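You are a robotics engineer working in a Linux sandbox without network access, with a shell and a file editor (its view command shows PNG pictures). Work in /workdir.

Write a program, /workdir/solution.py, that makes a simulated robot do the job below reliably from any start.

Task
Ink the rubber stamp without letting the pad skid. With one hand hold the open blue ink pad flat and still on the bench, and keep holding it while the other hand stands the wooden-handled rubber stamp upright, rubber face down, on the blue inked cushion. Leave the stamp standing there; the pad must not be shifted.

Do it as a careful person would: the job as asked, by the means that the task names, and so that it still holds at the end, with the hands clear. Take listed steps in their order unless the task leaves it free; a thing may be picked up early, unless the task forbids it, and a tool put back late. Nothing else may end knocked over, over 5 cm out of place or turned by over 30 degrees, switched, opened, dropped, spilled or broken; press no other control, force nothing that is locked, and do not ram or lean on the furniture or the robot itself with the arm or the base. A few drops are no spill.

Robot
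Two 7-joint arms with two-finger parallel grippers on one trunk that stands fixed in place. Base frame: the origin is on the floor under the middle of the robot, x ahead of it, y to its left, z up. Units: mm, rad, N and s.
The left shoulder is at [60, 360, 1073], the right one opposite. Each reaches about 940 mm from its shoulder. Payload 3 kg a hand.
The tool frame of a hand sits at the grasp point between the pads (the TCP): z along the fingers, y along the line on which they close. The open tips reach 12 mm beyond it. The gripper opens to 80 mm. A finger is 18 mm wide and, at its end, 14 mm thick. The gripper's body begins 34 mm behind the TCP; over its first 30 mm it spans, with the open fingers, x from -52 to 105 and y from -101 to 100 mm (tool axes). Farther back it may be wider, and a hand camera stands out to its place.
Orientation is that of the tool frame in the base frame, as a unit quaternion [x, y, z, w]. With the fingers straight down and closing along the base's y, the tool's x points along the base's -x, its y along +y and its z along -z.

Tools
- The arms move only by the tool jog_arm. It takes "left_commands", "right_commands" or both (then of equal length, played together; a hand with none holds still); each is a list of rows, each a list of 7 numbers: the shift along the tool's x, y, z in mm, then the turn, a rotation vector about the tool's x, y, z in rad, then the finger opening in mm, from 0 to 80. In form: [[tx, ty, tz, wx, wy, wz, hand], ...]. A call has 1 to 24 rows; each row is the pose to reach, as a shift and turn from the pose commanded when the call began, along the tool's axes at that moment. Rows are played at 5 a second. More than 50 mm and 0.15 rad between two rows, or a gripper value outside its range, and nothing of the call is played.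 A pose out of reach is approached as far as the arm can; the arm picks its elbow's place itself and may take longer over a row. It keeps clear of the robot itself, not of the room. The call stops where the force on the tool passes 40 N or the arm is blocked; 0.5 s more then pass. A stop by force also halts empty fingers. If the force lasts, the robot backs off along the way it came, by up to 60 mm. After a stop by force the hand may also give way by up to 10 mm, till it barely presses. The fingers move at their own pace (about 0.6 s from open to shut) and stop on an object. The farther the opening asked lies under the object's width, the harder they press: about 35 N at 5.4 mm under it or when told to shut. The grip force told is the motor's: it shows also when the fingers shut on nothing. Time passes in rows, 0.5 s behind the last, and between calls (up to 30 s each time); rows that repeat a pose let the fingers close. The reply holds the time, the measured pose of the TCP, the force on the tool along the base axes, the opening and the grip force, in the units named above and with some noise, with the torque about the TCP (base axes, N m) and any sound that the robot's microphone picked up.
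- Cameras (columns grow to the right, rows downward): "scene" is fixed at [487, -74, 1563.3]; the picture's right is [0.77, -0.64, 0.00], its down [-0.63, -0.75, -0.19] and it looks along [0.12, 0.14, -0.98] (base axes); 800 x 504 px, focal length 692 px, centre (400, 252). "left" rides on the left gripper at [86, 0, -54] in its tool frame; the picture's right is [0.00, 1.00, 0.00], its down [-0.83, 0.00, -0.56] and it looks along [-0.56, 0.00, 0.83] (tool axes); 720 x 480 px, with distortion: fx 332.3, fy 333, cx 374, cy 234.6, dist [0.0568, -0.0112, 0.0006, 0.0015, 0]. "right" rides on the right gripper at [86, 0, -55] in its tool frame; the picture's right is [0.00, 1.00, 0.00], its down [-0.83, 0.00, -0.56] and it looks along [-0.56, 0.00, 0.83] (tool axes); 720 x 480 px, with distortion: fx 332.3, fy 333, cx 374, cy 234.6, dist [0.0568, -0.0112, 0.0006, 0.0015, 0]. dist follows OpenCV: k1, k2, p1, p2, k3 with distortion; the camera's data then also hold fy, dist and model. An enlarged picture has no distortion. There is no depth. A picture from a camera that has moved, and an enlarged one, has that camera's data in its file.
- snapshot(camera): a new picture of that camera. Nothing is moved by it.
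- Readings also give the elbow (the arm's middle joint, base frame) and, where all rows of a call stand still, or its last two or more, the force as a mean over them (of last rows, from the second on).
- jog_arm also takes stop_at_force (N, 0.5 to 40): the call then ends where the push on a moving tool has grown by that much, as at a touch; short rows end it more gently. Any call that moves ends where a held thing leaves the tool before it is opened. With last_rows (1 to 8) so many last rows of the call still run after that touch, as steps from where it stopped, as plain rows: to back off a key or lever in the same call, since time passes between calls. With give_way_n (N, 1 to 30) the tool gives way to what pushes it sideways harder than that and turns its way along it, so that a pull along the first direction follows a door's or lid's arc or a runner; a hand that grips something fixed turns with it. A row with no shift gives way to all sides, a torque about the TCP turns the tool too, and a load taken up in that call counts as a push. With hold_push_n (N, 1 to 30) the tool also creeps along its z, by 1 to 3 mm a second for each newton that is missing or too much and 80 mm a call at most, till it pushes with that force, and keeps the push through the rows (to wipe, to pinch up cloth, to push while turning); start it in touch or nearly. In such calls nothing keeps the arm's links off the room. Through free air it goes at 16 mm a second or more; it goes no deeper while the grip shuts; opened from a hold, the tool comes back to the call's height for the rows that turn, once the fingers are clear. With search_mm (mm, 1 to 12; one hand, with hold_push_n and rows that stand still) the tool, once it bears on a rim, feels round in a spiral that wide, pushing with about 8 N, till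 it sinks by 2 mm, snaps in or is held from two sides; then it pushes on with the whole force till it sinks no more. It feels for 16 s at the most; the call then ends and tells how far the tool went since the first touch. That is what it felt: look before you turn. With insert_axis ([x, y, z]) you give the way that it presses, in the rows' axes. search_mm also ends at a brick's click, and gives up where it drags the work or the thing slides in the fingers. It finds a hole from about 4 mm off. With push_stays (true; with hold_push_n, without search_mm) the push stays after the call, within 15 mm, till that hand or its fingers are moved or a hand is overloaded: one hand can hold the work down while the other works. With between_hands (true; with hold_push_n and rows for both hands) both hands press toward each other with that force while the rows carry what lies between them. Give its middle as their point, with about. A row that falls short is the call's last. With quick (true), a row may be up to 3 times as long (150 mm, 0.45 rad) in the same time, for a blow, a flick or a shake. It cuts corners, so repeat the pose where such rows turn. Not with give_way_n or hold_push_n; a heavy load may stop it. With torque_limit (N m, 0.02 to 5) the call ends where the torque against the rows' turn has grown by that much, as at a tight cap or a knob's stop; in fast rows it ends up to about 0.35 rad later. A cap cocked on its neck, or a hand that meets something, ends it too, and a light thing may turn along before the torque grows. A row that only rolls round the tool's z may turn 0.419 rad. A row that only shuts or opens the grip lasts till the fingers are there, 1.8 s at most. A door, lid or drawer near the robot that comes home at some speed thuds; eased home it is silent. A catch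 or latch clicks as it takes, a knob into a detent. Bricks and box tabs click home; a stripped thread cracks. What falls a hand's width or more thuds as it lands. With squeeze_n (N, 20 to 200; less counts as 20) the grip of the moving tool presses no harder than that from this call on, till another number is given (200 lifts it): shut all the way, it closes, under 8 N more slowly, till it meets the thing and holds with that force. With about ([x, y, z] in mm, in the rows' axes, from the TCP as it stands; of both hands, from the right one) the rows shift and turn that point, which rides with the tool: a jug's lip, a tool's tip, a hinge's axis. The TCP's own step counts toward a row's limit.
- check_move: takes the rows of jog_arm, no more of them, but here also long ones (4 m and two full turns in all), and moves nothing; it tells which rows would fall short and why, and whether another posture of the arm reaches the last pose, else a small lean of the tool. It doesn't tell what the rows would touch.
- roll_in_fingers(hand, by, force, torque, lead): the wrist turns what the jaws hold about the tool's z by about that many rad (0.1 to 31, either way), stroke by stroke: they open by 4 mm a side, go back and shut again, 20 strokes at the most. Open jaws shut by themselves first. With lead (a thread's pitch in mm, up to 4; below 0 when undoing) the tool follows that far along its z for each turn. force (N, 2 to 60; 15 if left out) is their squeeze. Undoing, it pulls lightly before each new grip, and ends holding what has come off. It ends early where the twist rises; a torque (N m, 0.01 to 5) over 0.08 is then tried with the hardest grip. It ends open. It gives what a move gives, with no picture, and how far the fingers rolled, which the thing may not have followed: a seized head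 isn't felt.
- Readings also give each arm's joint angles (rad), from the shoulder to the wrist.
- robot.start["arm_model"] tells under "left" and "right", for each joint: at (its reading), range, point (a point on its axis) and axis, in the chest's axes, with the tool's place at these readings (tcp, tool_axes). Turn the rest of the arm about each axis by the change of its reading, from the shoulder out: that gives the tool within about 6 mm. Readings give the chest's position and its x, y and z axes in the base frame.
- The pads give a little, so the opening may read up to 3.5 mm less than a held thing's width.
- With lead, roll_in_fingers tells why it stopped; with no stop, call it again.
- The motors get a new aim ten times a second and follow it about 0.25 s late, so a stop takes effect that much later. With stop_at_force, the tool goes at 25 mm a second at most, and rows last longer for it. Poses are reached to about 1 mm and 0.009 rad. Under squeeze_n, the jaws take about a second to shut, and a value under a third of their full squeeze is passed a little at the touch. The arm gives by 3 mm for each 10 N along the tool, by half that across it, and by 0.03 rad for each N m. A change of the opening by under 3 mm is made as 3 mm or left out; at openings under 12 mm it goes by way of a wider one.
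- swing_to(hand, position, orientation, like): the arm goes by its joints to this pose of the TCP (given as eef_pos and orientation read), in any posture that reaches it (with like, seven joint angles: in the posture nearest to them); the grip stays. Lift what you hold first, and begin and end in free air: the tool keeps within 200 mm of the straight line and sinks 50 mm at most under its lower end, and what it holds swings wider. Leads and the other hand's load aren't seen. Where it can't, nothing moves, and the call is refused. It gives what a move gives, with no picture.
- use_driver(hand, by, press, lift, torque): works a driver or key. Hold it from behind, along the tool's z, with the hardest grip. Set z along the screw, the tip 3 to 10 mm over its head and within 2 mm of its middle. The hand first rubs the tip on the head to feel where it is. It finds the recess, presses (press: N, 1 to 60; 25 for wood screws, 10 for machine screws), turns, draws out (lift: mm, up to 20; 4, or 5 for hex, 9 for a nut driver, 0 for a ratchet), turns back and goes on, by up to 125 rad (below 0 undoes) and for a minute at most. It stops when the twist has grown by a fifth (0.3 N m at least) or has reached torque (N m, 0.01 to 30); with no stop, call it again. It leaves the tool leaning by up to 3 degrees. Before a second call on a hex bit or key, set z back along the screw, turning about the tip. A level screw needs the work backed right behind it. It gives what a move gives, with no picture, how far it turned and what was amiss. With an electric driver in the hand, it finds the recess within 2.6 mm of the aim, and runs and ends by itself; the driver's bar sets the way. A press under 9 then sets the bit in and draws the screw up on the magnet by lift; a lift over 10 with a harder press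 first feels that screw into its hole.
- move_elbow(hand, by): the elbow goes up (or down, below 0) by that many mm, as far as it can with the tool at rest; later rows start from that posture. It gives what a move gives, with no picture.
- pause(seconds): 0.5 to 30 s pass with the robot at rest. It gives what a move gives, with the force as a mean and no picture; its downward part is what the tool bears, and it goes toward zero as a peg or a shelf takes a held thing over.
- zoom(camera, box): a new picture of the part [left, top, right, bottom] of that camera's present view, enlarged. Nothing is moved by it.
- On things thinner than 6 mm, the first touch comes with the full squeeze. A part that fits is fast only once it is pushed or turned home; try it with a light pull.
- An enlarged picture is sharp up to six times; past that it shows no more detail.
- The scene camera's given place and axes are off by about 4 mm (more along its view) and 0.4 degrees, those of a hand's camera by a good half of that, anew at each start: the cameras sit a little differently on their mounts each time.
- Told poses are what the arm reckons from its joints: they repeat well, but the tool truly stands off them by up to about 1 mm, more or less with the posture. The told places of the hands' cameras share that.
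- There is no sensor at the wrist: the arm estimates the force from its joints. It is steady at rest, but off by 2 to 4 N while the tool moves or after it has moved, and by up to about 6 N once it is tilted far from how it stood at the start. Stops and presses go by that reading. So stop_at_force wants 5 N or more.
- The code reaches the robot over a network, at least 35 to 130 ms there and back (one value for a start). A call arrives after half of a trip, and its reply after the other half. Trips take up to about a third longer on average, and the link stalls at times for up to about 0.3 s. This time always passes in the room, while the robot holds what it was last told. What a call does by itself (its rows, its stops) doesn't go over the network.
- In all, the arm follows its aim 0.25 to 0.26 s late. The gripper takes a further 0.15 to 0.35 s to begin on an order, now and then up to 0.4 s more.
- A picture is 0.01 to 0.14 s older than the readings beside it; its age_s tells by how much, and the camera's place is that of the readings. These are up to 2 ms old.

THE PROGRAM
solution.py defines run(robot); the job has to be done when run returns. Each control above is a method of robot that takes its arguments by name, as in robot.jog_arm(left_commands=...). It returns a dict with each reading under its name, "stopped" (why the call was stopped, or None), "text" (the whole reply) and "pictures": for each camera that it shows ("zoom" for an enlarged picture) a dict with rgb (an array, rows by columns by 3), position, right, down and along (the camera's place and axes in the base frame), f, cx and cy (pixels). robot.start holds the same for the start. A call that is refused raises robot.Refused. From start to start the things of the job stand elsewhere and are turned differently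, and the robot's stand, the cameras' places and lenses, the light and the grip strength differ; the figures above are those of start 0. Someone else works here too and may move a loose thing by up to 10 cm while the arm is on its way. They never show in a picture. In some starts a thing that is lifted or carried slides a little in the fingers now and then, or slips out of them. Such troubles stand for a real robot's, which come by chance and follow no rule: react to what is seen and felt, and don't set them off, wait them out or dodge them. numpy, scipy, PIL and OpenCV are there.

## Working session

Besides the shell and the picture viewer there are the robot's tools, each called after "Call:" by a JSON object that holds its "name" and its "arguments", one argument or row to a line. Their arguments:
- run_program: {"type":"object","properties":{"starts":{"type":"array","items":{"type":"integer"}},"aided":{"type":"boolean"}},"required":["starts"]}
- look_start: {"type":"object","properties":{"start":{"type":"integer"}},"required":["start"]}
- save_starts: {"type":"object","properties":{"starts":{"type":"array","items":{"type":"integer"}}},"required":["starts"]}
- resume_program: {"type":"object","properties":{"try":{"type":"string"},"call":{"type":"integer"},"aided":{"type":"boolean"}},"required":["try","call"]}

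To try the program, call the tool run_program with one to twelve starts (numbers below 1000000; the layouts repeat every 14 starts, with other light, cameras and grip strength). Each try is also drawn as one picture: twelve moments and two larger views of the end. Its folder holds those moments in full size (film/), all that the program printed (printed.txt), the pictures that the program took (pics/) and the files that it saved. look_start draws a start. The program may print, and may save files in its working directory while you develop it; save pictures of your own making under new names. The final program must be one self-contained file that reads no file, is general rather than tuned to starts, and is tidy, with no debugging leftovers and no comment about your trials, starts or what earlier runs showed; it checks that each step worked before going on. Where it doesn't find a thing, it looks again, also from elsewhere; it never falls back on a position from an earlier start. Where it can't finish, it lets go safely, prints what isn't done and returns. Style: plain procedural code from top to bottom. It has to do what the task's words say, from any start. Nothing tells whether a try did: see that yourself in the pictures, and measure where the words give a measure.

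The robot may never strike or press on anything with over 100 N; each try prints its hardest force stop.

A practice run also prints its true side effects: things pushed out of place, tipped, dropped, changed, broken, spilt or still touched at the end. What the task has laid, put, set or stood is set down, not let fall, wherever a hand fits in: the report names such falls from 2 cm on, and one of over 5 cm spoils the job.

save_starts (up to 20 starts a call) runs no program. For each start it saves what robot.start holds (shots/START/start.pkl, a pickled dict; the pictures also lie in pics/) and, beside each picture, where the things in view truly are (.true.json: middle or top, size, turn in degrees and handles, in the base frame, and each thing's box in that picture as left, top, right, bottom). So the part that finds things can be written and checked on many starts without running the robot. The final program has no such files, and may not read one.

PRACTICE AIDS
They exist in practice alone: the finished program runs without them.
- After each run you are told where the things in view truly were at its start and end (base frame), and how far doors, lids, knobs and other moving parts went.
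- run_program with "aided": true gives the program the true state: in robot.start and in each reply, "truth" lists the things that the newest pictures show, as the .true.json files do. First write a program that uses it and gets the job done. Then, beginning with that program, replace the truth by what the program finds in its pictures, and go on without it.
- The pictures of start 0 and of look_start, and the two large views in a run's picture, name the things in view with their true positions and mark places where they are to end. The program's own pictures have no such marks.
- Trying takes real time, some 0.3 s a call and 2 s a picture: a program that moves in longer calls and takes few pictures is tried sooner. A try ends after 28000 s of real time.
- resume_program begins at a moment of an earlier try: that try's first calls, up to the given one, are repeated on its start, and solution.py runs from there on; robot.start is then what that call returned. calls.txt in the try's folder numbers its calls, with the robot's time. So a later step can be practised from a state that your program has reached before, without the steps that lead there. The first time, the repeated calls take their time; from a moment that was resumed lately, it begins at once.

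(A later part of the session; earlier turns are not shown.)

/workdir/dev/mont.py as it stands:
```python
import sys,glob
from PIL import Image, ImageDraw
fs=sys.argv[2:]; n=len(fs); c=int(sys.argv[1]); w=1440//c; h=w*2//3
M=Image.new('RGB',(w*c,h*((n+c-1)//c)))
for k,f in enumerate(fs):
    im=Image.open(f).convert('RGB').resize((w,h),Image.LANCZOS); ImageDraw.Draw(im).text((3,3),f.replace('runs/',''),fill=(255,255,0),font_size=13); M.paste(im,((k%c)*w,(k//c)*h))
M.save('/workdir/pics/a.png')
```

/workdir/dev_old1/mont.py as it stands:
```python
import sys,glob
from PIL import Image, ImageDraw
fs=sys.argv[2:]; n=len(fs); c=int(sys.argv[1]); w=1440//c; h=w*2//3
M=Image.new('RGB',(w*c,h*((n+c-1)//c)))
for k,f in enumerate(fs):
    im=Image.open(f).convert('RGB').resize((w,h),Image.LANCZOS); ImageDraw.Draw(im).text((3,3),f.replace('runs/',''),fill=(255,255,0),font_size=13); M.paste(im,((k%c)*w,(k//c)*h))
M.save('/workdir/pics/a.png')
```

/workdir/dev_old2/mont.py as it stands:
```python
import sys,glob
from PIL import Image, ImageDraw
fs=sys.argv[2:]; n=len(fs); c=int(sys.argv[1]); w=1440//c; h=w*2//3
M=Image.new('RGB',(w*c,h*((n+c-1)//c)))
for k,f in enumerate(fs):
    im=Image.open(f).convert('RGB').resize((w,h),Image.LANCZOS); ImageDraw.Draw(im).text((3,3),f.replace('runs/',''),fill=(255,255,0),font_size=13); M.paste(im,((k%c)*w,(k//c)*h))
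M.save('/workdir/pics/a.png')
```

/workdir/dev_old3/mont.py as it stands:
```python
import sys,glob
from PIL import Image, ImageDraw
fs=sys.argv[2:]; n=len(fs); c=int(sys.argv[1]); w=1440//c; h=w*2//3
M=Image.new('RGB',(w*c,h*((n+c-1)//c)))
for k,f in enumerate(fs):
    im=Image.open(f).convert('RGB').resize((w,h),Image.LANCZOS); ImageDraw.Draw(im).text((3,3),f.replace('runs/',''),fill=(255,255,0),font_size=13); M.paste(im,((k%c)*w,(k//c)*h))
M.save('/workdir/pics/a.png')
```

```bash
cd /workdir; for s in 62 63 65 67; do echo == $s; cut -c1-200 runs/019_start$s/log.txt | grep -E "blue|STATE|PLAN|Setback|hold_push" ; done
```

```text
== 62
    fit01  blue [717.4 -55.4 729.5] yaw 86 tilt 0.0 c 0.93 moved [-0.7  0.3  3.3] sight 0.97 err [1.4 2.6 9.5] yaw 0.9
    fit02  blue [717.1 -58.8 716.7] yaw 86 tilt 0.0 c 0.95 moved [-0.6 -0.4  0.8] sight 0.77 err [ 1.1 -0.8 -3.3] yaw 0.6
STATE pad [717. -55. 723.] 86 stamp [829. 172. 723.] tilt 0 carrier None
PLAN left cost 55 pick [-87.  10.   0.] set [-109.   10.    0.] hold [56. 24.  0.] [-37.  88.  18.] goal [10.  0. 14.] aside [ 60. 104.   0.] bench 723.1
    fit05 right blue [717.3 -59.  718.6] yaw 85 tilt 0.0 c 0.95 moved [-0.1 -3.6 -1.6] sight 0.61 err [ 1.3 -1.  -1.4] yaw 0.3
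    fit06 right blue [733.5 -81.2 723.8] yaw 90 tilt 0.0 c 0.36 moved [ 16.2 -22.2   3.7] sight 0.32 err [-14.5  20.8   3.8] yaw 8.3
    fit07 scene blue [750.7 -87.9 729. ] yaw 83 tilt 0.0 c 0.66 moved [ 33.5 -28.8   8.8] sight 0.89 err [ 2.7 14.1  9. ] yaw 0.7
Setback: the pad isn't where it was
    fit08 scene blue [751.5 -99.9 722.7] yaw 82 tilt 0.0 c 0.93 moved [-0.8  0.7  2.5] sight 0.96 err [3.5 2.1 2.7] yaw -0.1
    fit09 right blue [ 747.5 -105.3  719.7] yaw 82 tilt 0.0 c 0.94 moved [ 0.8  0.4 -0.4] sight 0.54 err [-0.5 -3.3 -0.3] yaw 0.3
STATE pad [ 751. -100.  720.] 82 stamp [778.  58. 754.] tilt 0 carrier left
PLAN restand left cost 20 pick [-109.   10.    0.] set [-150.   10.   -0.] at [750.  30. 720.]
Setback: the stamp isn't between the fingers
    fit11 scene blue [750.4 -99.5 726.7] yaw 82 tilt 0.0 c 0.93 moved [-1.7  1.1  6.6] sight 0.96 err [2.4 2.5 6.7] yaw -0.1
    fit12 left blue [742.3 -97.8 723.8] yaw 81 tilt 0.0 c 0.93 moved [-5.3 -7.6  3.6] sight 0.35 err [-5.7  4.2  3.8] yaw -1.2
    fit13 right blue [ 746.6 -105.9  720.4] yaw 82 tilt 0.0 c 0.94 moved [-0.2 -0.2  0.3] sight 0.53 err [-1.4 -3.9  0.4] yaw -0.2
STATE pad [ 750. -100.  720.] 82 stamp [759.  28. 720.] tilt 0 carrier None
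PLAN left cost 69 pick [13. 20. 20.] set [-128.   20.   20.] hold [22. 24.  0.] [-35.  90.  18.] goal [10.  0. 14.] aside [  0. 120.   0.] bench 720.2
    fit16 right blue [ 749.5 -102.9  717.7] yaw 82 tilt 0.0 c 0.96 moved [-0.8 -3.3 -3.4] sight 0.59 err [ 1.5 -0.9 -2.3] yaw -0.2
    fit17 right blue [ 754.8 -103.3  716.7] yaw 82 tilt 0.0 c 0.67 moved [ 5.3 -0.4 -4.4] sight 0.30 err [ 6.8 -1.3 -3.3] yaw -0.3
    fit18 left blue [ 747.7 -105.9  719.5] yaw 82 tilt 0.0 c 0.89 moved [-1.9 -3.  -1.5] sight 0.35 err [-0.3 -3.9 -0.5] yaw -0.3
[48] 127.7 r n8 [653.4 -128.3 742.7] F[-1.2 0.5 7.7] w0.0 g20.4 q[0.4 0.8 -0.0 2.1 -0.1 -0.1 0.1] {'hold_push_n': 8, 'push_stays': True}   
    fit20 left blue [ 748.  -106.9  718.8] yaw 81 tilt 0.0 c 0.88 moved [ 0.3 -1.  -2.3] sight 0.36 err [-1.  -4.9 -1.2] yaw -0.9
    fit22 left blue [ 749.4 -101.8  718.9] yaw 81 tilt 0.0 c 0.93 moved [ 1.5  5.1 -2.1] sight 0.43 err [ 0.4  0.2 -1.1] yaw -1.0
    fit23 scene blue [ 751.7 -100.2  722. ] yaw 82 tilt 0.0 c 0.82 moved [2.3 1.6 0.9] sight 0.66 err [2.7 1.8 2. ] yaw 0.2
== 63
    fit01  blue [709.5  83.8 704.8] yaw 43 tilt 0.0 c 0.94 moved [-0.4 -0.   1.5] sight 0.97 err [ -0.5   3.8 -15.2] yaw -0.2
STATE pad [710.  84. 705.] -137 stamp [665. 301. 705.] tilt 0 carrier None
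PLAN left cost 42 pick [-72.  20.   0.] set [-62.  20.   0.] hold [103.  24.   0.] [35. 90. 18.] goal [ 0.  0. 14.] aside [ 60. 104.   0.] bench 704.8
Setback: the stamp isn't between the fingers
    fit04 scene blue [706.8  84.6 717.5] yaw 43 tilt 0.0 c 0.95 moved [ 0.2 -0.  -0.7] sight 0.97 err [-3.2  4.6 -2.5] yaw -0.4
    fit05 left blue [716.2  82.6 717.9] yaw 43 tilt 0.0 c 0.93 moved [ 0.3 -0.2 -0.3] sight 0.58 err [ 6.2  2.6 -2.1] yaw -0.1
    fit06 right blue [728.4  57.9 720.5] yaw 28 tilt 0.0 c 0.29 moved [0.2 2.2 2.3] sight 0.29 err [ 18.4 -22.1   0.5] yaw -15.0
STATE pad [707.  85. 718.] -137 stamp [655. 309. 718.] tilt 0 carrier None
PLAN left cost 37 pick [-44.  20.   0.] set [-62.  20.   0.] hold [103.  24.   0.] [35. 90. 18.] goal [ 0.  0. 14.] aside [ 60. 104.   0.] bench 718.2
    fit09 right blue [710.9  81.4 719.6] yaw -137 tilt 0.0 c 0.96 moved [ 4.2 -3.2  1.1] sight 0.59 err [ 0.9  1.4 -0.4] yaw -0.2
    fit10 right blue [685.   70.4 719.6] yaw -137 tilt 0.0 c 0.77 moved [-26.  -11.1   1.2] sight 0.30 err [20.  26.4 -0.4] yaw -1.2
    fit11 left blue [685.3  67.1 732.9] yaw -140 tilt 0.0 c 0.72 moved [-25.7 -14.3  14.5] sight 0.46 err [20.3 30.1 12.9] yaw 0.0
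    fit12 scene blue [698.5  74.6 718.5] yaw -137 tilt 0.0 c 0.45 moved [-12.5  -6.8   0.1] sight 0.56 err [33.5 37.6 -1.5] yaw 2.7
Setback: the pad isn't where it was
    fit13 scene blue [662.1  41.3 716.5] yaw 40 tilt 0.0 c 0.95 moved [ 0.4 -0.3 -1.9] sight 0.98 err [-2.9  4.3 -3.5] yaw -0.3
    fit14 left blue [668.3  29.8 718.4] yaw 40 tilt 0.0 c 0.95 moved [-0.  -0.2 -0.1] sight 0.38 err [ 3.3 -7.2 -1.6] yaw 0.2
    fit15 right blue [675.3  29.  720.8] yaw 29 tilt 0.0 c 0.70 moved [-7.   6.7  2.4] sight 0.39 err [10.3 -8.   0.8] yaw -11.1
STATE pad [662.  41. 718.] -140 stamp [768. 189. 751.] tilt 0 carrier left
PLAN left cost 28 pick [-62.  20.   0.] set [-65.  20.   0.] hold [100.  24.   0.] [35. 90. 18.] goal [ 0.  0. 14.] aside [ 60. 104.   0.] bench 718.4
    fit16 right blue [666.1  39.  719.1] yaw -140 tilt 0.0 c 0.96 moved [ 4.  -2.3  0.7] sight 0.59 err [ 1.1  2.  -0.9] yaw -0.1
    fit17 right blue [662.4  43.4 719.8] yaw -140 tilt 0.0 c 0.76 moved [-3.8  4.4  1.4] sight 0.31 err [-2.6  6.4 -0.2] yaw 0.0
[45] 113.5 r n8 [694.5 -48.7 739.1] F[-2.6 0.3 8.1] w0.0 g13.7 q[0.3 1.0 0.2 1.5 0.5 0.6 -1.8] {'hold_push_n': 8, 'push_stays': True}   
    fit19 left blue [669.5  32.8 719.6] yaw -140 tilt 0.0 c 0.96 moved [  7.2 -10.5   1.2] sight 0.46 err [ 3.5 -4.2 -0.4] yaw 0.2
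    fit21 left blue [668.7  33.2 718.2] yaw -139 tilt 0.0 c 0.86 moved [-0.9  0.4 -0.3] sight 0.59 err [ 2.7 -3.8 -1.8] yaw 0.6
    fit22 scene blue [662.7  41.6 716.2] yaw -140 tilt 0.0 c 0.86 moved [-5.9  8.4 -2.2] sight 0.72 err [-3.3  4.6 -3.8] yaw -0.1
== 65
    fit01  blue [769.6 -14.3 716.3] yaw 107 tilt 0.0 c 0.95 moved [0.3 0.4 3. ] sight 0.99 err [ 5.6 -7.3 -3.7] yaw 0.4
    fit02  blue [767.8 -10.6 711.8] yaw 107 tilt 0.0 c 0.95 moved [-0.   0.2  0.1] sight 0.60 err [ 3.8 -3.6 -8.2] yaw 0.1
STATE pad [770. -14. 714.] 107 stamp [684. 209. 714.] tilt 0 carrier None
PLAN left cost 73 pick [-90.  10.   0.] set [-103.   10.    0.] hold [-58. -40.  12.] [-41.  86.  19.] goal [10.  0. 14.] aside [  0. 120.   0.] bench 714.0
    fit05 right blue [762.   -5.9 716.5] yaw 107 tilt 0.0 c 0.96 moved [-7.6  8.4 -1. ] sight 0.86 err [-2.   1.1 -3.5] yaw 0.3
    fit06 right blue [765.   -4.1 718.6] yaw 108 tilt 0.0 c 0.74 moved [3.  1.8 1.1] sight 0.62 err [  5.  -32.1  -1.4] yaw -2.7
[18] 49.0 r n8 [695.9 -70.2 737.0] F[-2.6 -2.6 8.5] w0.0 g23.0 q[0.2 1.0 0.1 1.4 0.9 0.9 0.7] {'hold_push_n': 8, 'push_stays': True}   
    fit08 right blue [766.8  20.7 731.4] yaw 110 tilt 0.0 c 0.14 moved [ 1.9 24.8 13.9] sight 0.66 err [ 12.8 -72.3  11.4] yaw -4.0
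    fit09 scene blue [770.7  20.9 716.4] yaw 109 tilt 0.0 c 0.13 moved [ 5.8 25.  -1.1] sight 0.95 err [ 16.7 -72.1  -3.6] yaw -5.2
Setback: the pad isn't where it was
    fit10 scene blue [770.9  66.  709.3] yaw 22 tilt 0.0 c 0.53 moved [-2.3  9.7 -8.2] sight 0.70 err [ 16.9 -27.  -10.7] yaw 88.4
    fit11 left blue [756.5  92.2 716.1] yaw 115 tilt 0.0 c 0.70 moved [-0.1 -0.8 -1.4] sight 0.38 err [ 2.5 -0.8 -3.9] yaw 0.7
    fit12 right blue [766.3  68.2 728.1] yaw 26 tilt 0.0 c 0.58 moved [-0.5  3.4 10.6] sight 0.35 err [ 12.3 -24.8   8.1] yaw -87.9
STATE pad [757.  92. 718.] 115 stamp [769. 115. 760.] tilt 0 carrier left
PLAN left cost 56 pick [-102.   10.    0.] set [-95.  10.   0.] hold [40. 24. -0.] [-34.  91.  18.] goal [ 0.  0. 14.] aside [ 60. 104.   0.] bench 717.5
    fit13 right blue [756.5  93.2 715.4] yaw 114 tilt 0.0 c 0.96 moved [-0.   1.  -2.1] sight 0.59 err [ 2.5  0.2 -4.6] yaw 0.1
    fit14 right blue [761.7  95.1 715.8] yaw 113 tilt 0.0 c 0.35 moved [ 5.2  1.9 -1.7] sight 0.31 err [ 7.7  2.1 -4.2] yaw -0.6
    fit15 scene blue [759.6  86.4 717.7] yaw 114 tilt 0.0 c 0.95 moved [ 3.1 -6.8  0.2] sight 0.99 err [ 5.6 -6.6 -2.3] yaw 0.4
[40] 81.5 r n8 [688.3 25.5 738.5] F[-0.8 -0.4 8.6] w0.0 g15.9 q[0.5 1.0 0.1 1.6 -0.0 0.1 -0.2] {'hold_push_n': 8, 'push_stays': True}   
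    fit17 scene blue [760.4  87.1 717.9] yaw 115 tilt 0.0 c 0.95 moved [ 3.9 -6.1  0.3] sight 0.99 err [ 5.4 -5.9 -2.1] yaw 0.7
    fit19 left blue [756.7  91.3 715.1] yaw 114 tilt 0.0 c 0.91 moved [ 0.2 -1.9 -2.4] sight 0.51 err [ 1.7 -1.7 -4.9] yaw 0.0
    fit20 scene blue [759.6  86.2 716.9] yaw 114 tilt 0.0 c 0.88 moved [ 2.8 -5.1 -0.6] sight 0.73 err [ 5.6 -5.8 -3.1] yaw 0.3
== 67
    fit01  blue [ 680.9 -101.4  714.9] yaw 104 tilt 0.0 c 0.93 moved [0.2 0.5 1.4] sight 0.94 err [-0.1  6.6 -5.1] yaw 0.1
    fit02  blue [ 681.8 -106.5  717.5] yaw 104 tilt 0.0 c 0.94 moved [-0.7  0.   0.9] sight 0.76 err [ 0.8  1.5 -2.5] yaw -0.2
STATE pad [ 681. -101.  716.] 104 stamp [735. 358. 716.] tilt 0 carrier None
PLAN left cost 61 pick [-17.  10.   0.] set [-136.   10.    0.] hold [44. 24.  0.] [-35.  90.  18.] goal [10.  0. 14.] aside [  0. 120.   0.] bench 716.2
    fit05 right blue [ 682.  -105.3  718.2] yaw 104 tilt 0.0 c 0.95 moved [ 1.1 -3.9  1.3] sight 0.59 err [ 1.   2.7 -1.8] yaw -0.3
    fit06 right blue [ 694.2 -104.3  718.3] yaw 103 tilt 0.0 c 0.86 moved [12.2  1.   1.4] sight 0.31 err [-25.8  -5.3  -1.7] yaw -4.9
[19] 46.2 r n8 [614.2 -159.4 734.8] F[-2.1 -1.3 10.0] w0.0 g32.3 q[0.0 0.8 0.4 2.1 0.8 -0.1 -1.3] {'hold_push_n': 8, 'push_stays': True}   
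    fit08 left blue [ 694.2 -104.3  716.9] yaw 103 tilt 0.0 c 0.00 moved [0. 0. 0.] sight 0.50 err [-78.8 -16.3  -3.1] yaw -7.9
    fit09 scene blue [ 694.2 -104.3  716.9] yaw 103 tilt 0.0 c 0.00 moved [0. 0. 0.] sight 0.53 err [-78.8 -16.3  -3.1] yaw -7.9
Setback: the pad isn't where it was
    fit10 scene blue [773.6 -79.  720.3] yaw 111 tilt 0.0 c 0.94 moved [0.5 1.  3.5] sight 0.85 err [0.6 9.  0.3] yaw -0.3
    fit11 left blue [771.5 -89.9 716.6] yaw 111 tilt 0.0 c 0.97 moved [ 0.1 -0.5 -0.3] sight 0.42 err [-1.5 -1.9 -3.4] yaw 0.0
    fit12 right blue [773.5 -83.9 717. ] yaw 110 tilt 0.0 c 0.92 moved [-0.2  0.2  0.1] sight 0.49 err [ 0.5  4.1 -3. ] yaw -0.8
STATE pad [774. -79. 717.] 111 stamp [680.  30. 760.] tilt 1 carrier left
PLAN restand left cost 18 pick [-136.   10.   -0.] set [-165.   10.    0.] at [690. 150. 717.]
    fit15 scene blue [773.4 -79.3 719.4] yaw 111 tilt 0.0 c 0.94 moved [0.4 0.7 2.5] sight 0.96 err [ 0.4  8.7 -0.6] yaw -0.2
    fit16 left blue [777.4 -89.8 716.6] yaw 111 tilt 0.0 c 0.93 moved [ 0.1 -0.3 -0.3] sight 0.46 err [ 4.4 -1.8 -3.4] yaw -0.3
    fit17 right blue [774.5 -83.8 717. ] yaw 111 tilt 0.0 c 0.92 moved [-0.4 -0.2  0.1] sight 0.49 err [ 1.5  4.2 -3. ] yaw -0.3
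STATE pad [773. -79. 717.] 111 stamp [688. 158. 717.] tilt 0 carrier None
PLAN left cost 86 pick [-120.   30.   -0.] set [-84.  30.  -0.] hold [ 81.  24. -12.] [-36.  91.  20.] goal [10.  0. 14.] aside [-60. 104.   0.] bench 716.9
    fit20 right blue [772.2 -86.  717.7] yaw 111 tilt 0.0 c 0.95 moved [-1.2 -6.8  0.9] sight 0.60 err [-0.8  2.  -2.3] yaw -0.4
    fit21 right blue [774.8 -84.2 717.1] yaw 110 tilt 0.0 c 0.92 moved [2.6 1.8 0.3] sight 0.33 err [ 1.8  3.8 -2.9] yaw -0.8
[60] 138.4 r n8 [702.6 -149.4 739.6] F[-3.1 -0.6 7.8] w0.0 g32.5 q[0.1 0.9 0.3 1.8 0.7 0.1 -1.8] {'hold_push_n': 8, 'push_stays': True}   
    fit23 left blue [775.7 -95.3 717.5] yaw 110 tilt 0.0 c 0.91 moved [  0.9 -11.1   0.7] sight 0.33 err [ 1.7 -7.3 -2.5] yaw -0.8
    fit25 left blue [774.2 -90.6 717.1] yaw 110 tilt 0.0 c 0.95 moved [-1.5  4.7  0.2] sight 0.42 err [ 0.2 -3.6 -2.9] yaw -0.6
    fit26 scene blue [772.9 -80.6 714.2] yaw 111 tilt 0.0 c 0.85 moved [-1.2  9.9 -2.6] sight 0.69 err [-0.1  7.4 -5.8] yaw -0.2
```

```bash
cd /workdir; cut -c1-210 runs/019_start62/log.txt
```

```text
    fit01  blue [717.4 -55.4 729.5] yaw 86 tilt 0.0 c 0.93 moved [-0.7  0.3  3.3] sight 0.97 err [1.4 2.6 9.5] yaw 0.9
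    fit02  blue [717.1 -58.8 716.7] yaw 86 tilt 0.0 c 0.95 moved [-0.6 -0.4  0.8] sight 0.77 err [ 1.1 -0.8 -3.3] yaw 0.6
[1] check: every row is in reach
STATE pad [717. -55. 723.] 86 stamp [829. 172. 723.] tilt 0 carrier None
PLAN left cost 55 pick [-87.  10.   0.] set [-109.   10.    0.] hold [56. 24.  0.] [-37.  88.  18.] goal [10.  0. 14.] aside [ 60. 104.   0.] bench 723.1
[2] 18.8 r n9 [429.5 -450.1 1049.2] F[0.7 1.3 0.2] w80.0 g0.0 q[-0.1 -0.5 -0.2 2.6 -0.1 1.0 -0.2]    
[3] 22.9 l n17 [828.3 180.3 847.1] F[0.9 0.7 1.3] w80.0 g0.1 q[0.0 1.1 0.3 1.0 -0.1 1.0 -1.3]    
    fit03 left wood [833.7 171.4 720.9] yaw 107 tilt 0.0 c 0.97 moved [ 5.  -1.  -2.2] err [ 1.7 -0.6  0.9] yaw -1 true tilt 0
[5] 26.6 l n7 [833.7 172.0 781.5] F[1.2 1.6 0.3] w80.0 g0.2 q[0.1 1.2 0.2 0.9 -0.1 1.0 -1.3] {'stop_at_force': 9}   
    fit04 left wood [833.4 171.4 720.2] yaw 108 tilt 0.0 c 0.94 moved [-0.4 -0.1 -0.7] err [ 1.4 -0.6  0.2] yaw -0 true tilt 0
[7] 27.8 l n1 [833.4 171.7 780.9] F[2.8 2.2 0.9] w80.0 g0.1 q[0.1 1.2 0.3 0.9 -0.1 1.0 -1.3] {'stop_at_force': 9}   
[8] 29.6 l n3 [833.4 171.6 780.8] F[2.8 2.1 0.9] w29.9 g25.9 q[0.1 1.2 0.3 0.9 -0.1 1.0 -1.3]    
[9] 30.9 l n4 [833.1 172.6 813.1] F[1.9 2.1 0.7] w29.9 g25.7 q[0.1 1.2 0.3 0.9 -0.1 1.0 -1.3]    
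[10] 32.7 l n6 [778.5 58.9 814.4] F[1.9 1.3 -0.5] w29.9 g26.6 q[0.2 1.1 0.3 1.0 -0.1 1.0 -1.5]    
[11] 35.9 r n13 [625.8 -86.3 863.9] F[-1.4 -1.0 0.2] w80.0 g0.1 q[0.2 0.5 0.2 2.1 0.5 0.2 -1.0]    
    fit05 right blue [717.3 -59.  718.6] yaw 85 tilt 0.0 c 0.95 moved [-0.1 -3.6 -1.6] sight 0.61 err [ 1.3 -1.  -1.4] yaw 0.3
[13] 37.7 r n3 [627.5 -88.5 782.9] F[-0.3 0.5 -0.9] w80.0 g0.0 q[0.2 0.7 0.3 2.1 0.5 0.0 -1.1]    
    fit06 right blue [733.5 -81.2 723.8] yaw 90 tilt 0.0 c 0.36 moved [ 16.2 -22.2   3.7] sight 0.32 err [-14.5  20.8   3.8] yaw 8.3
    fit07 scene blue [750.7 -87.9 729. ] yaw 83 tilt 0.0 c 0.66 moved [ 33.5 -28.8   8.8] sight 0.89 err [ 2.7 14.1  9. ] yaw 0.7
[17] 41.1 r n6 [627.6 -89.3 907.7] F[-1.1 1.1 -1.2] w80.0 g0.1 q[0.3 0.4 0.2 2.2 0.5 0.3 -1.0]    
[18] 44.3 r n13 [430.8 -449.9 1049.6] F[0.2 1.9 -0.5] w80.0 g0.1 q[-0.1 -0.5 -0.2 2.6 -0.1 1.0 -0.2]    
Setback: the pad isn't where it was
    fit08 scene blue [751.5 -99.9 722.7] yaw 82 tilt 0.0 c 0.93 moved [-0.8  0.7  2.5] sight 0.96 err [3.5 2.1 2.7] yaw -0.1
    fit09 right blue [ 747.5 -105.3  719.7] yaw 82 tilt 0.0 c 0.94 moved [ 0.8  0.4 -0.4] sight 0.54 err [-0.5 -3.3 -0.3] yaw 0.3
[22] check: every row is in reach
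STATE pad [ 751. -100.  720.] 82 stamp [778.  58. 754.] tilt 0 carrier left
PLAN restand left cost 20 pick [-109.   10.    0.] set [-150.   10.   -0.] at [750.  30. 720.]
[23] 59.1 l n8 [750.5 30.2 814.2] F[3.5 2.2 -1.7] w29.9 g25.4 q[0.2 1.2 0.4 0.9 -0.3 1.2 -2.1]    
    fit10 left wood [756.7  30.7 750.3] yaw 44 tilt 1.4 c 0.88 moved [ 6.7  0.3 -3.3] err [ 2.8 -0.6  5.3] yaw 0 true tilt 3
[25] 60.6 l n1 [744.5 29.5 817.3] F[1.4 1.4 -1.3] w18.9 g0.9 q[0.2 1.2 0.4 0.9 -0.2 1.2 -2.1]  stopped in row 1 (left hand): the held thing left the tool; the commanded p  
Setback: the stamp isn't between the fingers
[26] 62.4 l n6 [744.1 30.2 942.6] F[0.4 1.1 -1.4] w19.0 g0.0 q[0.2 1.0 0.5 0.9 -0.2 1.4 -2.1]    
[27] 67.8 l n24 [430.0 449.0 1049.5] F[3.2 0.7 -2.4] w80.0 g0.0 q[-0.4 -0.5 0.2 2.6 0.1 1.0 -0.3]    
    fit11 scene blue [750.4 -99.5 726.7] yaw 82 tilt 0.0 c 0.93 moved [-1.7  1.1  6.6] sight 0.96 err [2.4 2.5 6.7] yaw -0.1
    fit12 left blue [742.3 -97.8 723.8] yaw 81 tilt 0.0 c 0.93 moved [-5.3 -7.6  3.6] sight 0.35 err [-5.7  4.2  3.8] yaw -1.2
    fit13 right blue [ 746.6 -105.9  720.4] yaw 82 tilt 0.0 c 0.94 moved [-0.2 -0.2  0.3] sight 0.53 err [-1.4 -3.9  0.4] yaw -0.2
[31] check: every row is in reach
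STATE pad [ 750. -100.  720.] 82 stamp [759.  28. 720.] tilt 0 carrier None
PLAN left cost 69 pick [13. 20. 20.] set [-128.   20.   20.] hold [22. 24.  0.] [-35.  90.  18.] goal [10.  0. 14.] aside [  0. 120.   0.] bench 720.2
[32] 99.8 l n18 [746.3 7.2 840.8] F[2.8 2.1 -1.5] w80.0 g0.0 q[0.4 1.1 0.4 1.0 -0.9 1.2 1.2]    
    fit14 left wood [759.6  32.9 721.2] yaw 43 tilt 0.0 c 0.97 moved [0.4 5.3 1.1] err [-0.4  1.9  1.2] yaw -1 true tilt 0
[34] 103.3 l n7 [758.8 30.7 781.1] F[2.5 1.2 -0.7] w80.0 g0.2 q[0.3 1.2 0.4 1.0 -1.0 1.2 1.2] {'stop_at_force': 9}   
    fit15 left wood [759.3  32.8 721. ] yaw 43 tilt 0.0 c 0.88 moved [-0.4 -0.2 -0.2] err [-0.7  1.8  1. ] yaw -1 true tilt 0
[36] 104.5 l n1 [758.7 31.7 781.1] F[1.9 0.9 -1.9] w80.0 g0.0 q[0.3 1.2 0.4 1.0 -1.0 1.2 1.2] {'stop_at_force': 9}   
[37] 106.5 l n3 [759.0 32.2 782.3] F[3.3 1.4 -0.9] w29.8 g26.0 q[0.3 1.2 0.4 1.0 -1.0 1.2 1.2]    
[38] 107.8 l n4 [758.9 32.1 815.1] F[1.6 0.5 -3.3] w29.8 g26.1 q[0.3 1.1 0.4 1.0 -0.9 1.2 1.2]    
[39] 112.6 l n21 [752.0 31.5 813.7] F[-1.5 1.7 1.3] w29.8 g26.6 q[-0.4 1.4 1.1 1.4 -0.9 0.8 -1.5]    
[40] 116.6 r n13 [655.7 -122.7 864.7] F[1.3 1.1 -0.5] w80.0 g0.0 q[0.3 0.5 0.1 2.2 -0.1 0.1 0.1]    
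    fit16 right blue [ 749.5 -102.9  717.7] yaw 82 tilt 0.0 c 0.96 moved [-0.8 -3.3 -3.4] sight 0.59 err [ 1.5 -0.9 -2.3] yaw -0.2
[42] 119.1 r n3 [655.4 -124.4 783.3] F[0.0 -1.3 -0.4] w80.0 g0.0 q[0.4 0.7 -0.0 2.1 -0.1 -0.1 0.1]    
    fit17 right blue [ 754.8 -103.3  716.7] yaw 82 tilt 0.0 c 0.67 moved [ 5.3 -0.4 -4.4] sight 0.30 err [ 6.8 -1.3 -3.3] yaw -0.3
    fit18 left blue [ 747.7 -105.9  719.5] yaw 82 tilt 0.0 c 0.89 moved [-1.9 -3.  -1.5] sight 0.35 err [-0.3 -3.9 -0.5] yaw -0.3
[45] 122.0 r n3 [655.4 -124.3 783.3] F[0.1 -1.2 -0.3] w0.0 g20.5 q[0.4 0.7 -0.0 2.1 -0.1 -0.1 0.1]    
[46] 123.0 r n2 [653.2 -128.2 760.9] F[1.5 -1.5 0.3] w0.0 g20.2 q[0.3 0.7 0.0 2.1 -0.1 -0.1 0.1]    
[47] 125.5 r n14 [653.1 -128.5 743.8] F[0.0 0.8 1.2] w0.0 g20.6 q[0.4 0.8 -0.0 2.1 -0.1 -0.1 0.1] {'stop_at_force': 5} stopped in row 10 (right hand): the force on the tool changed by as much as  
[48] 127.7 r n8 [653.4 -128.3 742.7] F[-1.2 0.5 7.7] w0.0 g20.4 q[0.4 0.8 -0.0 2.1 -0.1 -0.1 0.1] {'hold_push_n': 8, 'push_stays': True}   
    fit19 left wood [752.2  30.2 753.6] yaw -98 tilt 0.4 c 0.93 moved [ 0.9 -0.5  0.7] err [1.4 0.3 1.6] yaw -2 true tilt 1
    fit20 left blue [ 748.  -106.9  718.8] yaw 81 tilt 0.0 c 0.88 moved [ 0.3 -1.  -2.3] sight 0.36 err [-1.  -4.9 -1.2] yaw -0.9
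[51] 131.2 l n9 [749.0 -95.7 814.7] F[-1.4 1.8 1.7] w29.8 g25.6 q[-0.0 1.5 1.1 1.0 -0.9 0.8 -1.5]   | other F[-0.8, 1.3, 8.1] press 8 
    fit21 left wood [748.8 -97.1 754.3] yaw -98 tilt 1.3 c 0.85 moved [-0.8  0.   0.2] err [1.6 1.3 1.3] yaw -1 true tilt 1
    fit22 left blue [ 749.4 -101.8  718.9] yaw 81 tilt 0.0 c 0.93 moved [ 1.5  5.1 -2.1] sight 0.43 err [ 0.4  0.2 -1.1] yaw -1.0
[54] 132.9 l n2 [750.6 -90.5 814.7] F[-1.7 0.2 -0.3] w29.8 g25.6 q[-0.0 1.5 1.1 1.0 -0.9 0.8 -1.5]   | other F[-0.4, 0.6, 7.5] press 8 
[55] 135.5 l n14 [750.6 -90.2 796.1] F[-0.2 1.9 2.9] w29.8 g26.1 q[-0.0 1.5 1.1 1.0 -0.9 0.8 -1.5] {'stop_at_force': 5} stopped in row 10 (left hand): the force on the tool changed by as much as  | other F[0.0,
[56] 136.9 l n3 [750.5 -90.1 796.2] F[-0.5 1.8 2.6] w55.8 g0.1 q[-0.0 1.5 1.1 1.0 -0.9 0.8 -1.5]   | other F[0.0, 0.9, 7.5] press 8 
[57] 140.1 l n13 [749.3 49.9 902.5] F[-0.1 1.0 -0.3] w55.8 g0.1 q[-0.5 1.2 1.2 1.5 -0.8 0.8 -1.5]   | other F[0.1, 0.5, 7.5] press 8 
[58] 145.5 l n24 [442.9 434.3 1045.2] F[2.2 -1.2 -1.6] w79.8 g0.2 q[-2.3 0.8 2.2 2.6 -0.6 1.2 0.2]   | other F[0.9, 0.5, 7.6] press 8 
[59] 146.2 l n1 [430.5 450.6 1049.3] F[1.7 -0.1 -1.3] w79.8 g0.1 q[-2.4 0.8 2.2 2.6 -0.6 1.2 0.3]   | other F[0.5, 0.2, 8.0] press 8 
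[60] 151.1 l n0 [430.0 450.2 1049.7] F[1.6 1.7 -1.4] w79.8 g0.0 q[-0.2 -0.5 0.0 2.6 0.0 1.0 -0.2] {'hand': 'left'}  | other F[0.4, 1.1, 8.3] press 8 
[61] 153.2 r n6 [654.0 -128.3 864.8] F[-1.2 -0.6 0.6] w0.0 g20.7 q[0.3 0.5 0.1 2.2 -0.1 0.1 0.1]    
[62] 156.3 r n13 [429.4 -448.3 1049.9] F[0.1 0.1 -0.1] w80.0 g0.0 q[-0.1 -0.5 -0.1 2.6 -0.1 1.0 -0.2]    
    fit23 scene blue [ 751.7 -100.2  722. ] yaw 82 tilt 0.0 c 0.82 moved [2.3 1.6 0.9] sight 0.66 err [2.7 1.8 2. ] yaw 0.2
    fit24 scene wood [753.6 -90.5 736. ] yaw -98 tilt 0.0 c 0.92 moved [ 0.5 -0.3  0. ] err [4.6 2.5 2. ] yaw -1 true tilt 0
Done: the stamp stands on the cushion.
```

```bash
cd /workdir; python3 dev/mont.py 3 runs/019_start62/fit17.jpg runs/019_start65/fit06.jpg runs/019_start67/fit06.jpg runs/019_start63/fit17.jpg runs/019_start65/fit14.jpg runs/019_start65/fit08.jpg; for s in 64 66 68 69 70 71 72 73; do echo == $s; cut -c1-200 runs/019_start$s/log.txt | grep -E "blue|PLAN|Setback|hold_push" ; done
```

```text
== 64
    fit01  blue [841.8 -44.2 720.3] yaw 21 tilt 0.0 c 0.93 moved [-0.3 -0.   2.6] sight 1.00 err [-8.2  3.8  0.3] yaw -0.1
    fit02  blue [849.9 -49.2 720.2] yaw 21 tilt 0.0 c 0.93 moved [-2.2 -1.   2.8] sight 0.72 err [-0.1 -1.2  0.2] yaw 0.1
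PLAN right cost 89 pick [15. 38. -0.] set [81. 38. -0.] hold [-54.  24.  -0.] [-1. 91. 18.] goal [-10.   0.  14.] aside [-104.  -60.    0.] bench 720.2
    fit05 left blue [847.8 -50.6 720.7] yaw 21 tilt 0.0 c 0.95 moved [ 6.  -6.4  2. ] sight 0.60 err [-2.2 -2.6  0.7] yaw 0.3
    fit06 left blue [851.5 -57.3 718.3] yaw 22 tilt 0.0 c 0.93 moved [ 3.7 -6.7 -0.3] sight 0.32 err [ 1.5 -9.3 -1.7] yaw 0.7
[18] 55.8 l n8 [817.8 26.6 738.9] F[-1.3 -4.8 7.1] w0.0 g28.7 q[0.3 1.3 0.2 1.0 0.1 0.5 -0.7] {'hold_push_n': 8, 'push_stays': True}   
    fit08 right blue [849.9 -47.8 720.5] yaw 20 tilt 0.0 c 0.91 moved [-1.6  9.5  1.9] sight 0.32 err [-1.1  0.2  0.5] yaw -1.1
    fit10 right blue [850.7 -45.1 719.1] yaw 21 tilt 0.0 c 0.96 moved [0.7 2.7 0.5] sight 0.45 err [-0.3  2.9 -0.9] yaw 0.4
    fit11 scene blue [842.9 -44.  721.1] yaw 21 tilt 0.0 c 0.86 moved [-7.7  1.1  2.5] sight 0.76 err [-8.1  4.   1.1] yaw -0.1
== 66
    fit01  blue [692.6 171.2 722. ] yaw 87 tilt 0.0 c 0.94 moved [0.5 0.4 2.6] sight 0.98 err [-2.4 -8.8  2. ] yaw -0.2
    fit02  blue [693.3 179.9 723.8] yaw 87 tilt 0.0 c 0.94 moved [-0.2  0.5  0.4] sight 0.58 err [-1.7 -0.1  3.8] yaw 0.1
PLAN right cost 87 pick [65. 20.  0.] set [42. 20.  0.] hold [ 87. -30.  12.] [-39.  88.  20.] goal [10.  0. 14.] aside [  60. -104.    0.] bench 722.9
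    fit05 left blue [696.2 180.4 720.3] yaw -93 tilt 0.0 c 0.96 moved [3.6 9.3 0.8] sight 0.90 err [1.2 0.4 0.3] yaw 0.3
    fit06 left blue [696.6 180.6 721.2] yaw -92 tilt 0.0 c 0.96 moved [0.4 0.1 1.7] sight 0.79 err [1.6 0.6 1.2] yaw 0.6
[18] 59.0 l n8 [787.7 215.3 739.5] F[-2.5 -0.3 7.4] w0.0 g30.0 q[-0.0 1.3 0.2 0.9 0.3 1.2 1.4] {'hold_push_n': 8, 'push_stays': True}   
    fit08 right blue [697.7 182.5 717.9] yaw -93 tilt 0.0 c 0.97 moved [ 1.1  2.  -1.6] sight 0.46 err [ 1.7  3.5 -2.1] yaw -0.1
    fit10 right blue [696.1 179.3 719.8] yaw -94 tilt 0.0 c 0.85 moved [-1.6 -3.3  0.3] sight 0.55 err [ 0.1  0.3 -0.2] yaw -0.9
    fit11 scene blue [692.7 170.2 721.3] yaw -93 tilt 0.0 c 0.87 moved [-3.4 -9.   1.7] sight 0.69 err [-2.3 -8.8  1.3] yaw -0.3
== 68
    fit01  blue [823.5 -78.9 707.9] yaw 86 tilt 0.0 c 0.94 moved [-0.1 -0.4  2. ] sight 0.98 err [ -4.5  -0.9 -12.1] yaw 0.4
    fit02  blue [825.3 -78.9 719.9] yaw 87 tilt 0.0 c 0.94 moved [-1.2 -0.7  1.2] sight 0.68 err [-2.7 -0.9 -0.1] yaw 0.6
PLAN right cost 88 pick [ 4. 30.  0.] set [86. 30.  0.] hold [-64.  24.   0.] [37. 88. 18.] goal [-10.   0.  14.] aside [-147.  -85.    0.] bench 713.9
    fit05 left blue [827.7 -82.1 718.3] yaw 86 tilt 0.0 c 0.95 moved [ 4.2 -3.3  1.4] sight 0.61 err [-0.3 -4.1 -1.7] yaw 0.4
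    fit06 left blue [830.8 -83.9 716.4] yaw 87 tilt 0.0 c 0.91 moved [ 3.  -1.7 -0.5] sight 0.33 err [ 2.8 -5.9 -3.6] yaw 1.1
[18] 55.9 l n8 [745.1 -42.5 738.4] F[-0.5 0.5 9.1] w0.0 g16.1 q[0.3 1.2 0.2 1.3 0.1 0.4 -0.8] {'hold_push_n': 8, 'push_stays': True}   
    fit08 right blue [827.8 -77.2 718.7] yaw 87 tilt 0.0 c 0.95 moved [-3.   6.7  1.9] sight 0.31 err [-1.2  1.8 -1.3] yaw -0.2
    fit10 right blue [828.4 -78.5 717.6] yaw 86 tilt 0.0 c 0.93 moved [ 0.6 -1.3  0.8] sight 0.37 err [-0.6  0.5 -2.4] yaw -0.6
    fit11 scene blue [823.2 -80.5 716.1] yaw 86 tilt 0.0 c 0.86 moved [-5.2 -2.1 -0.7] sight 0.75 err [-5.8 -1.5 -3.9] yaw -0.6
== 69
    fit01  blue [731.9 -65.8 719.8] yaw 34 tilt 0.0 c 0.94 moved [0.6 0.6 3.2] sight 0.96 err [-3.1  2.2 -0.2] yaw 0.4
    fit02  blue [731.9 -69.1 720.2] yaw 35 tilt 0.0 c 0.95 moved [0.2 0.3 0.3] sight 0.69 err [-3.1 -1.1  0.2] yaw 0.6
    fit03  blue [734.1 -68.8 724.1] yaw 34 tilt 0.0 c 0.94 moved [-2.3 -1.3  2.5] sight 0.70 err [-0.9 -0.8  4.1] yaw 0.0
PLAN right cost 48 pick [56. 20. -0.] set [79. 20. -0.] hold [-56.  24.   0.] [33. 91. 18.] goal [ 0.  0. 14.] aside [104. -60.   0.] bench 721.9
    fit06 left blue [731.4 -66.5 719.2] yaw 35 tilt 0.0 c 0.96 moved [-0.5 -0.8 -2.6] sight 0.59 err [-3.6  1.5 -0.8] yaw 0.8
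    fit07 left blue [736.9 -73.5 716.8] yaw 36 tilt 0.0 c 0.75 moved [ 5.5 -7.  -5. ] sight 0.31 err [ 1.9 -5.5 -3.2] yaw 1.9
[18] 60.3 l n8 [711.6 18.7 739.1] F[1.4 0.1 6.9] w0.0 g30.8 q[0.3 1.0 0.2 1.6 0.1 0.2 -0.7] {'hold_push_n': 8, 'push_stays': True}   
    fit09 right blue [734.4 -68.9 721.7] yaw 34 tilt 0.0 c 0.97 moved [-2.5  4.6 -0.1] sight 0.46 err [-1.6  0.1  1.7] yaw -0.1
    fit11 right blue [735.9 -71.2 721.9] yaw 35 tilt 0.0 c 0.86 moved [ 1.5 -2.3  0.1] sight 0.57 err [-0.1 -2.2  1.9] yaw 0.8
    fit12 scene blue [733.2 -66.  720.8] yaw 35 tilt 0.0 c 0.87 moved [-2.7  5.2 -1. ] sight 0.70 err [-2.8  2.   0.8] yaw 0.5
== 70
    fit01  blue [614.5   1.7 714.3] yaw 12 tilt 0.0 c 0.95 moved [-0.3  0.3  1.8] sight 0.98 err [ 2.5  2.7 -5.7] yaw 0.5
PLAN right cost 37 pick [-26.  20.  -0.] set [117.  20.  -0.] hold [-63.  24.  -0.] [-1. 91. 18.] goal [ 0.  0. 14.] aside [120.   0.   0.] bench 714.3
    fit04 left blue [612.7  -0.6 718.4] yaw 12 tilt 0.0 c 0.95 moved [-1.7 -2.3 -0.7] sight 0.60 err [ 0.7  0.4 -1.6] yaw 1.0
    fit05 left blue [614.8  -9.2 715.4] yaw 12 tilt 0.0 c 0.76 moved [ 2.  -8.6 -3.6] sight 0.31 err [ 2.8 -8.2 -4.6] yaw 1.2
[18] 52.1 l n8 [595.3 79.3 739.2] F[-0.3 -2.4 6.9] w0.0 g19.1 q[0.1 0.8 0.4 2.1 0.7 0.0 -1.4] {'hold_push_n': 8, 'push_stays': True}   
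    fit07 right blue [612.9  -1.8 719.2] yaw 11 tilt 0.0 c 0.96 moved [-1.8  7.4  0.2] sight 0.48 err [-0.1 -0.8 -0.8] yaw -0.6
    fit09 right blue [612.   -1.2 718.2] yaw 11 tilt 0.0 c 0.96 moved [-0.9  0.6 -0.8] sight 0.49 err [-1.  -0.2 -1.8] yaw 0.3
    fit10 scene blue [613.3   1.7 719. ] yaw 12 tilt 0.0 c 0.87 moved [ 1.3  2.9 -0. ] sight 0.75 err [ 1.3  2.7 -1. ] yaw -0.4
== 71
    fit01  blue [737.1  28.8 725.2] yaw 88 tilt 0.0 c 0.94 moved [0.7 0.3 3.4] sight 0.97 err [-13.9   3.8   5.2] yaw -0.2
    fit02  blue [758.3  22.2 713.6] yaw 88 tilt 0.0 c 0.94 moved [-0.3  0.5  0.5] sight 0.62 err [ 7.3 -2.8 -6.4] yaw 0.5
    fit03  blue [752.9  28.2 714.7] yaw 88 tilt 0.0 c 0.95 moved [-0.3 -0.5  0.5] sight 0.62 err [ 1.9  3.2 -5.3] yaw -0.3
PLAN left cost 44 pick [-159.   20.    0.] set [-137.   20.    0.] hold [-2. 24.  0.] [-33.  91.  18.] goal [ 0.  0. 14.] aside [  0. 120.   0.] bench 714.7
    fit06 right blue [751.4  27.3 717.9] yaw 88 tilt 0.0 c 0.94 moved [14.3 -1.5 -1. ] sight 0.59 err [ 0.4  2.3 -2.1] yaw -0.5
    fit07 left blue [749.5  20.7 717.6] yaw 88 tilt 0.0 c 0.95 moved [-1.9 -6.6 -1.3] sight 0.45 err [-1.5 -4.3 -2.4] yaw -0.1
[20] 55.2 r n8 [657.6 -8.7 739.1] F[-0.8 -1.9 6.9] w0.0 g21.3 q[0.6 0.9 -0.1 1.7 -0.7 0.2 1.3] {'hold_push_n': 8, 'push_stays': True}   
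    fit09 left blue [750.2  22.2 718.1] yaw 88 tilt 0.0 c 0.94 moved [ 0.7  1.5 -0.8] sight 0.44 err [-1.8 -2.8 -1.9] yaw -0.0
    fit11 left blue [750.8  23.1 719.1] yaw 88 tilt 0.0 c 0.88 moved [0.6 0.9 0.2] sight 0.58 err [-1.2 -1.9 -0.9] yaw -0.3
    fit12 scene blue [736.4  29.1 721.2] yaw 88 tilt 0.0 c 0.85 moved [-14.4   5.9   2.3] sight 0.74 err [-14.6   4.1   1.2] yaw -0.2
== 72
    fit01  blue [755.9 -54.8 715.1] yaw 91 tilt 0.0 c 0.95 moved [-0.1  0.3  1.6] sight 0.98 err [ 1.9 -4.8 -4.9] yaw -0.1
    fit02  blue [757.7 -51.  714.2] yaw 90 tilt 0.0 c 0.95 moved [-0.9  0.8  0.8] sight 0.66 err [ 3.7 -1.  -5.8] yaw -1.3
    fit03  blue [756.6 -51.4 715.8] yaw 90 tilt 0.0 c 0.94 moved [-1.  -0.3  0.7] sight 0.70 err [ 2.6 -1.4 -4.2] yaw -0.5
PLAN left cost 82 pick [-44.  30.   0.] set [-59.  30.   0.] hold [106.  24. -12.] [38. 58. 20.] goal [-10.   0.  14.] aside [  0. 120.   0.] bench 715.1
    fit06 right blue [756.9 -48.9 719.6] yaw -89 tilt 0.0 c 0.96 moved [1.  5.9 0.4] sight 0.68 err [ 2.9  1.1 -0.4] yaw -0.4
    fit07 right blue [755.9 -46.5 719.6] yaw -89 tilt 0.0 c 0.81 moved [-1.   2.4  0.4] sight 0.35 err [ 1.9  3.5 -0.4] yaw -0.0
[18] 51.6 r n8 [814.9 -83.7 740.0] F[-2.1 0.0 7.8] w0.0 g23.7 q[0.2 1.3 0.2 1.0 0.3 0.7 -1.8] {'hold_push_n': 8, 'push_stays': True}   
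    fit09 left blue [758.9 -51.1 719.8] yaw -87 tilt 0.0 c 0.30 moved [ 3.  -4.6  0.7] sight 0.31 err [ 3.9 -2.1 -0.2] yaw 1.5
    fit10 scene blue [756.7 -53.5 720.5] yaw -89 tilt 0.0 c 0.96 moved [ 0.8 -7.1  1.3] sight 0.85 err [ 1.7 -4.5  0.5] yaw 0.1
    fit12 left blue [758.  -50.6 718.4] yaw -89 tilt 0.0 c 0.90 moved [ 2.  -4.1 -0.8] sight 0.44 err [ 3.  -1.6 -1.6] yaw -0.1
    fit13 scene blue [756.  -53.9 719.4] yaw -89 tilt 0.0 c 0.89 moved [-1.9 -3.3  0.2] sight 0.75 err [ 2.  -3.9 -0.6] yaw 0.9
== 73
    fit01  blue [ 670.3 -131.4  719.4] yaw 116 tilt 0.0 c 0.94 moved [0.1 0.1 2. ] sight 1.00 err [-5.7  2.6 -0.6] yaw 0.2
    fit02  blue [ 678.4 -133.1  715.1] yaw 116 tilt 0.0 c 0.94 moved [-0.   0.1  0.1] sight 0.59 err [ 2.4  0.9 -4.9] yaw 0.3
    fit03  blue [ 681.  -135.6  716.5] yaw 116 tilt 0.0 c 0.94 moved [-0.5 -0.2  0.8] sight 0.78 err [ 5.  -1.6 -3.5] yaw 0.3
PLAN right cost 62 pick [ 4. 30. -0.] set [71. 30. -0.] hold [-94.  24.   0.] [-37.  88.  18.] goal [ 0.  0. 14.] aside [  60. -104.    0.] bench 716.5
    fit06 left blue [ 676.8 -137.1  716.9] yaw -64 tilt 0.0 c 0.95 moved [ 6.5 -5.7 -0.1] sight 0.61 err [ 0.8 -3.1 -3.1] yaw -0.1
    fit07 left blue [ 676.8 -137.3  715.9] yaw -63 tilt 0.0 c 0.94 moved [-0.  -0.3 -1. ] sight 0.32 err [ 0.8 -3.3 -4.1] yaw 0.8
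[18] 57.7 l n8 [740.0 -64.5 738.4] F[0.4 0.8 7.7] w0.0 g20.8 q[0.4 1.3 0.2 1.0 0.3 0.8 -1.4] {'hold_push_n': 8, 'push_stays': True}   
    fit09 right blue [ 681.3 -131.1  719.4] yaw -64 tilt 0.0 c 0.93 moved [4.5 6.2 2.5] sight 0.39 err [ 3.3  3.9 -0.6] yaw -0.2
    fit11 right blue [ 680.4 -130.7  718.3] yaw -64 tilt 0.0 c 0.86 moved [-0.9  0.4  1.3] sight 0.55 err [ 2.4  3.3 -1.7] yaw -0.5
    fit12 scene blue [ 672.2 -132.   719.4] yaw -64 tilt 0.0 c 0.87 moved [-8.2 -1.3  2.4] sight 0.74 err [-5.8  3.  -0.6] yaw 0.5
```

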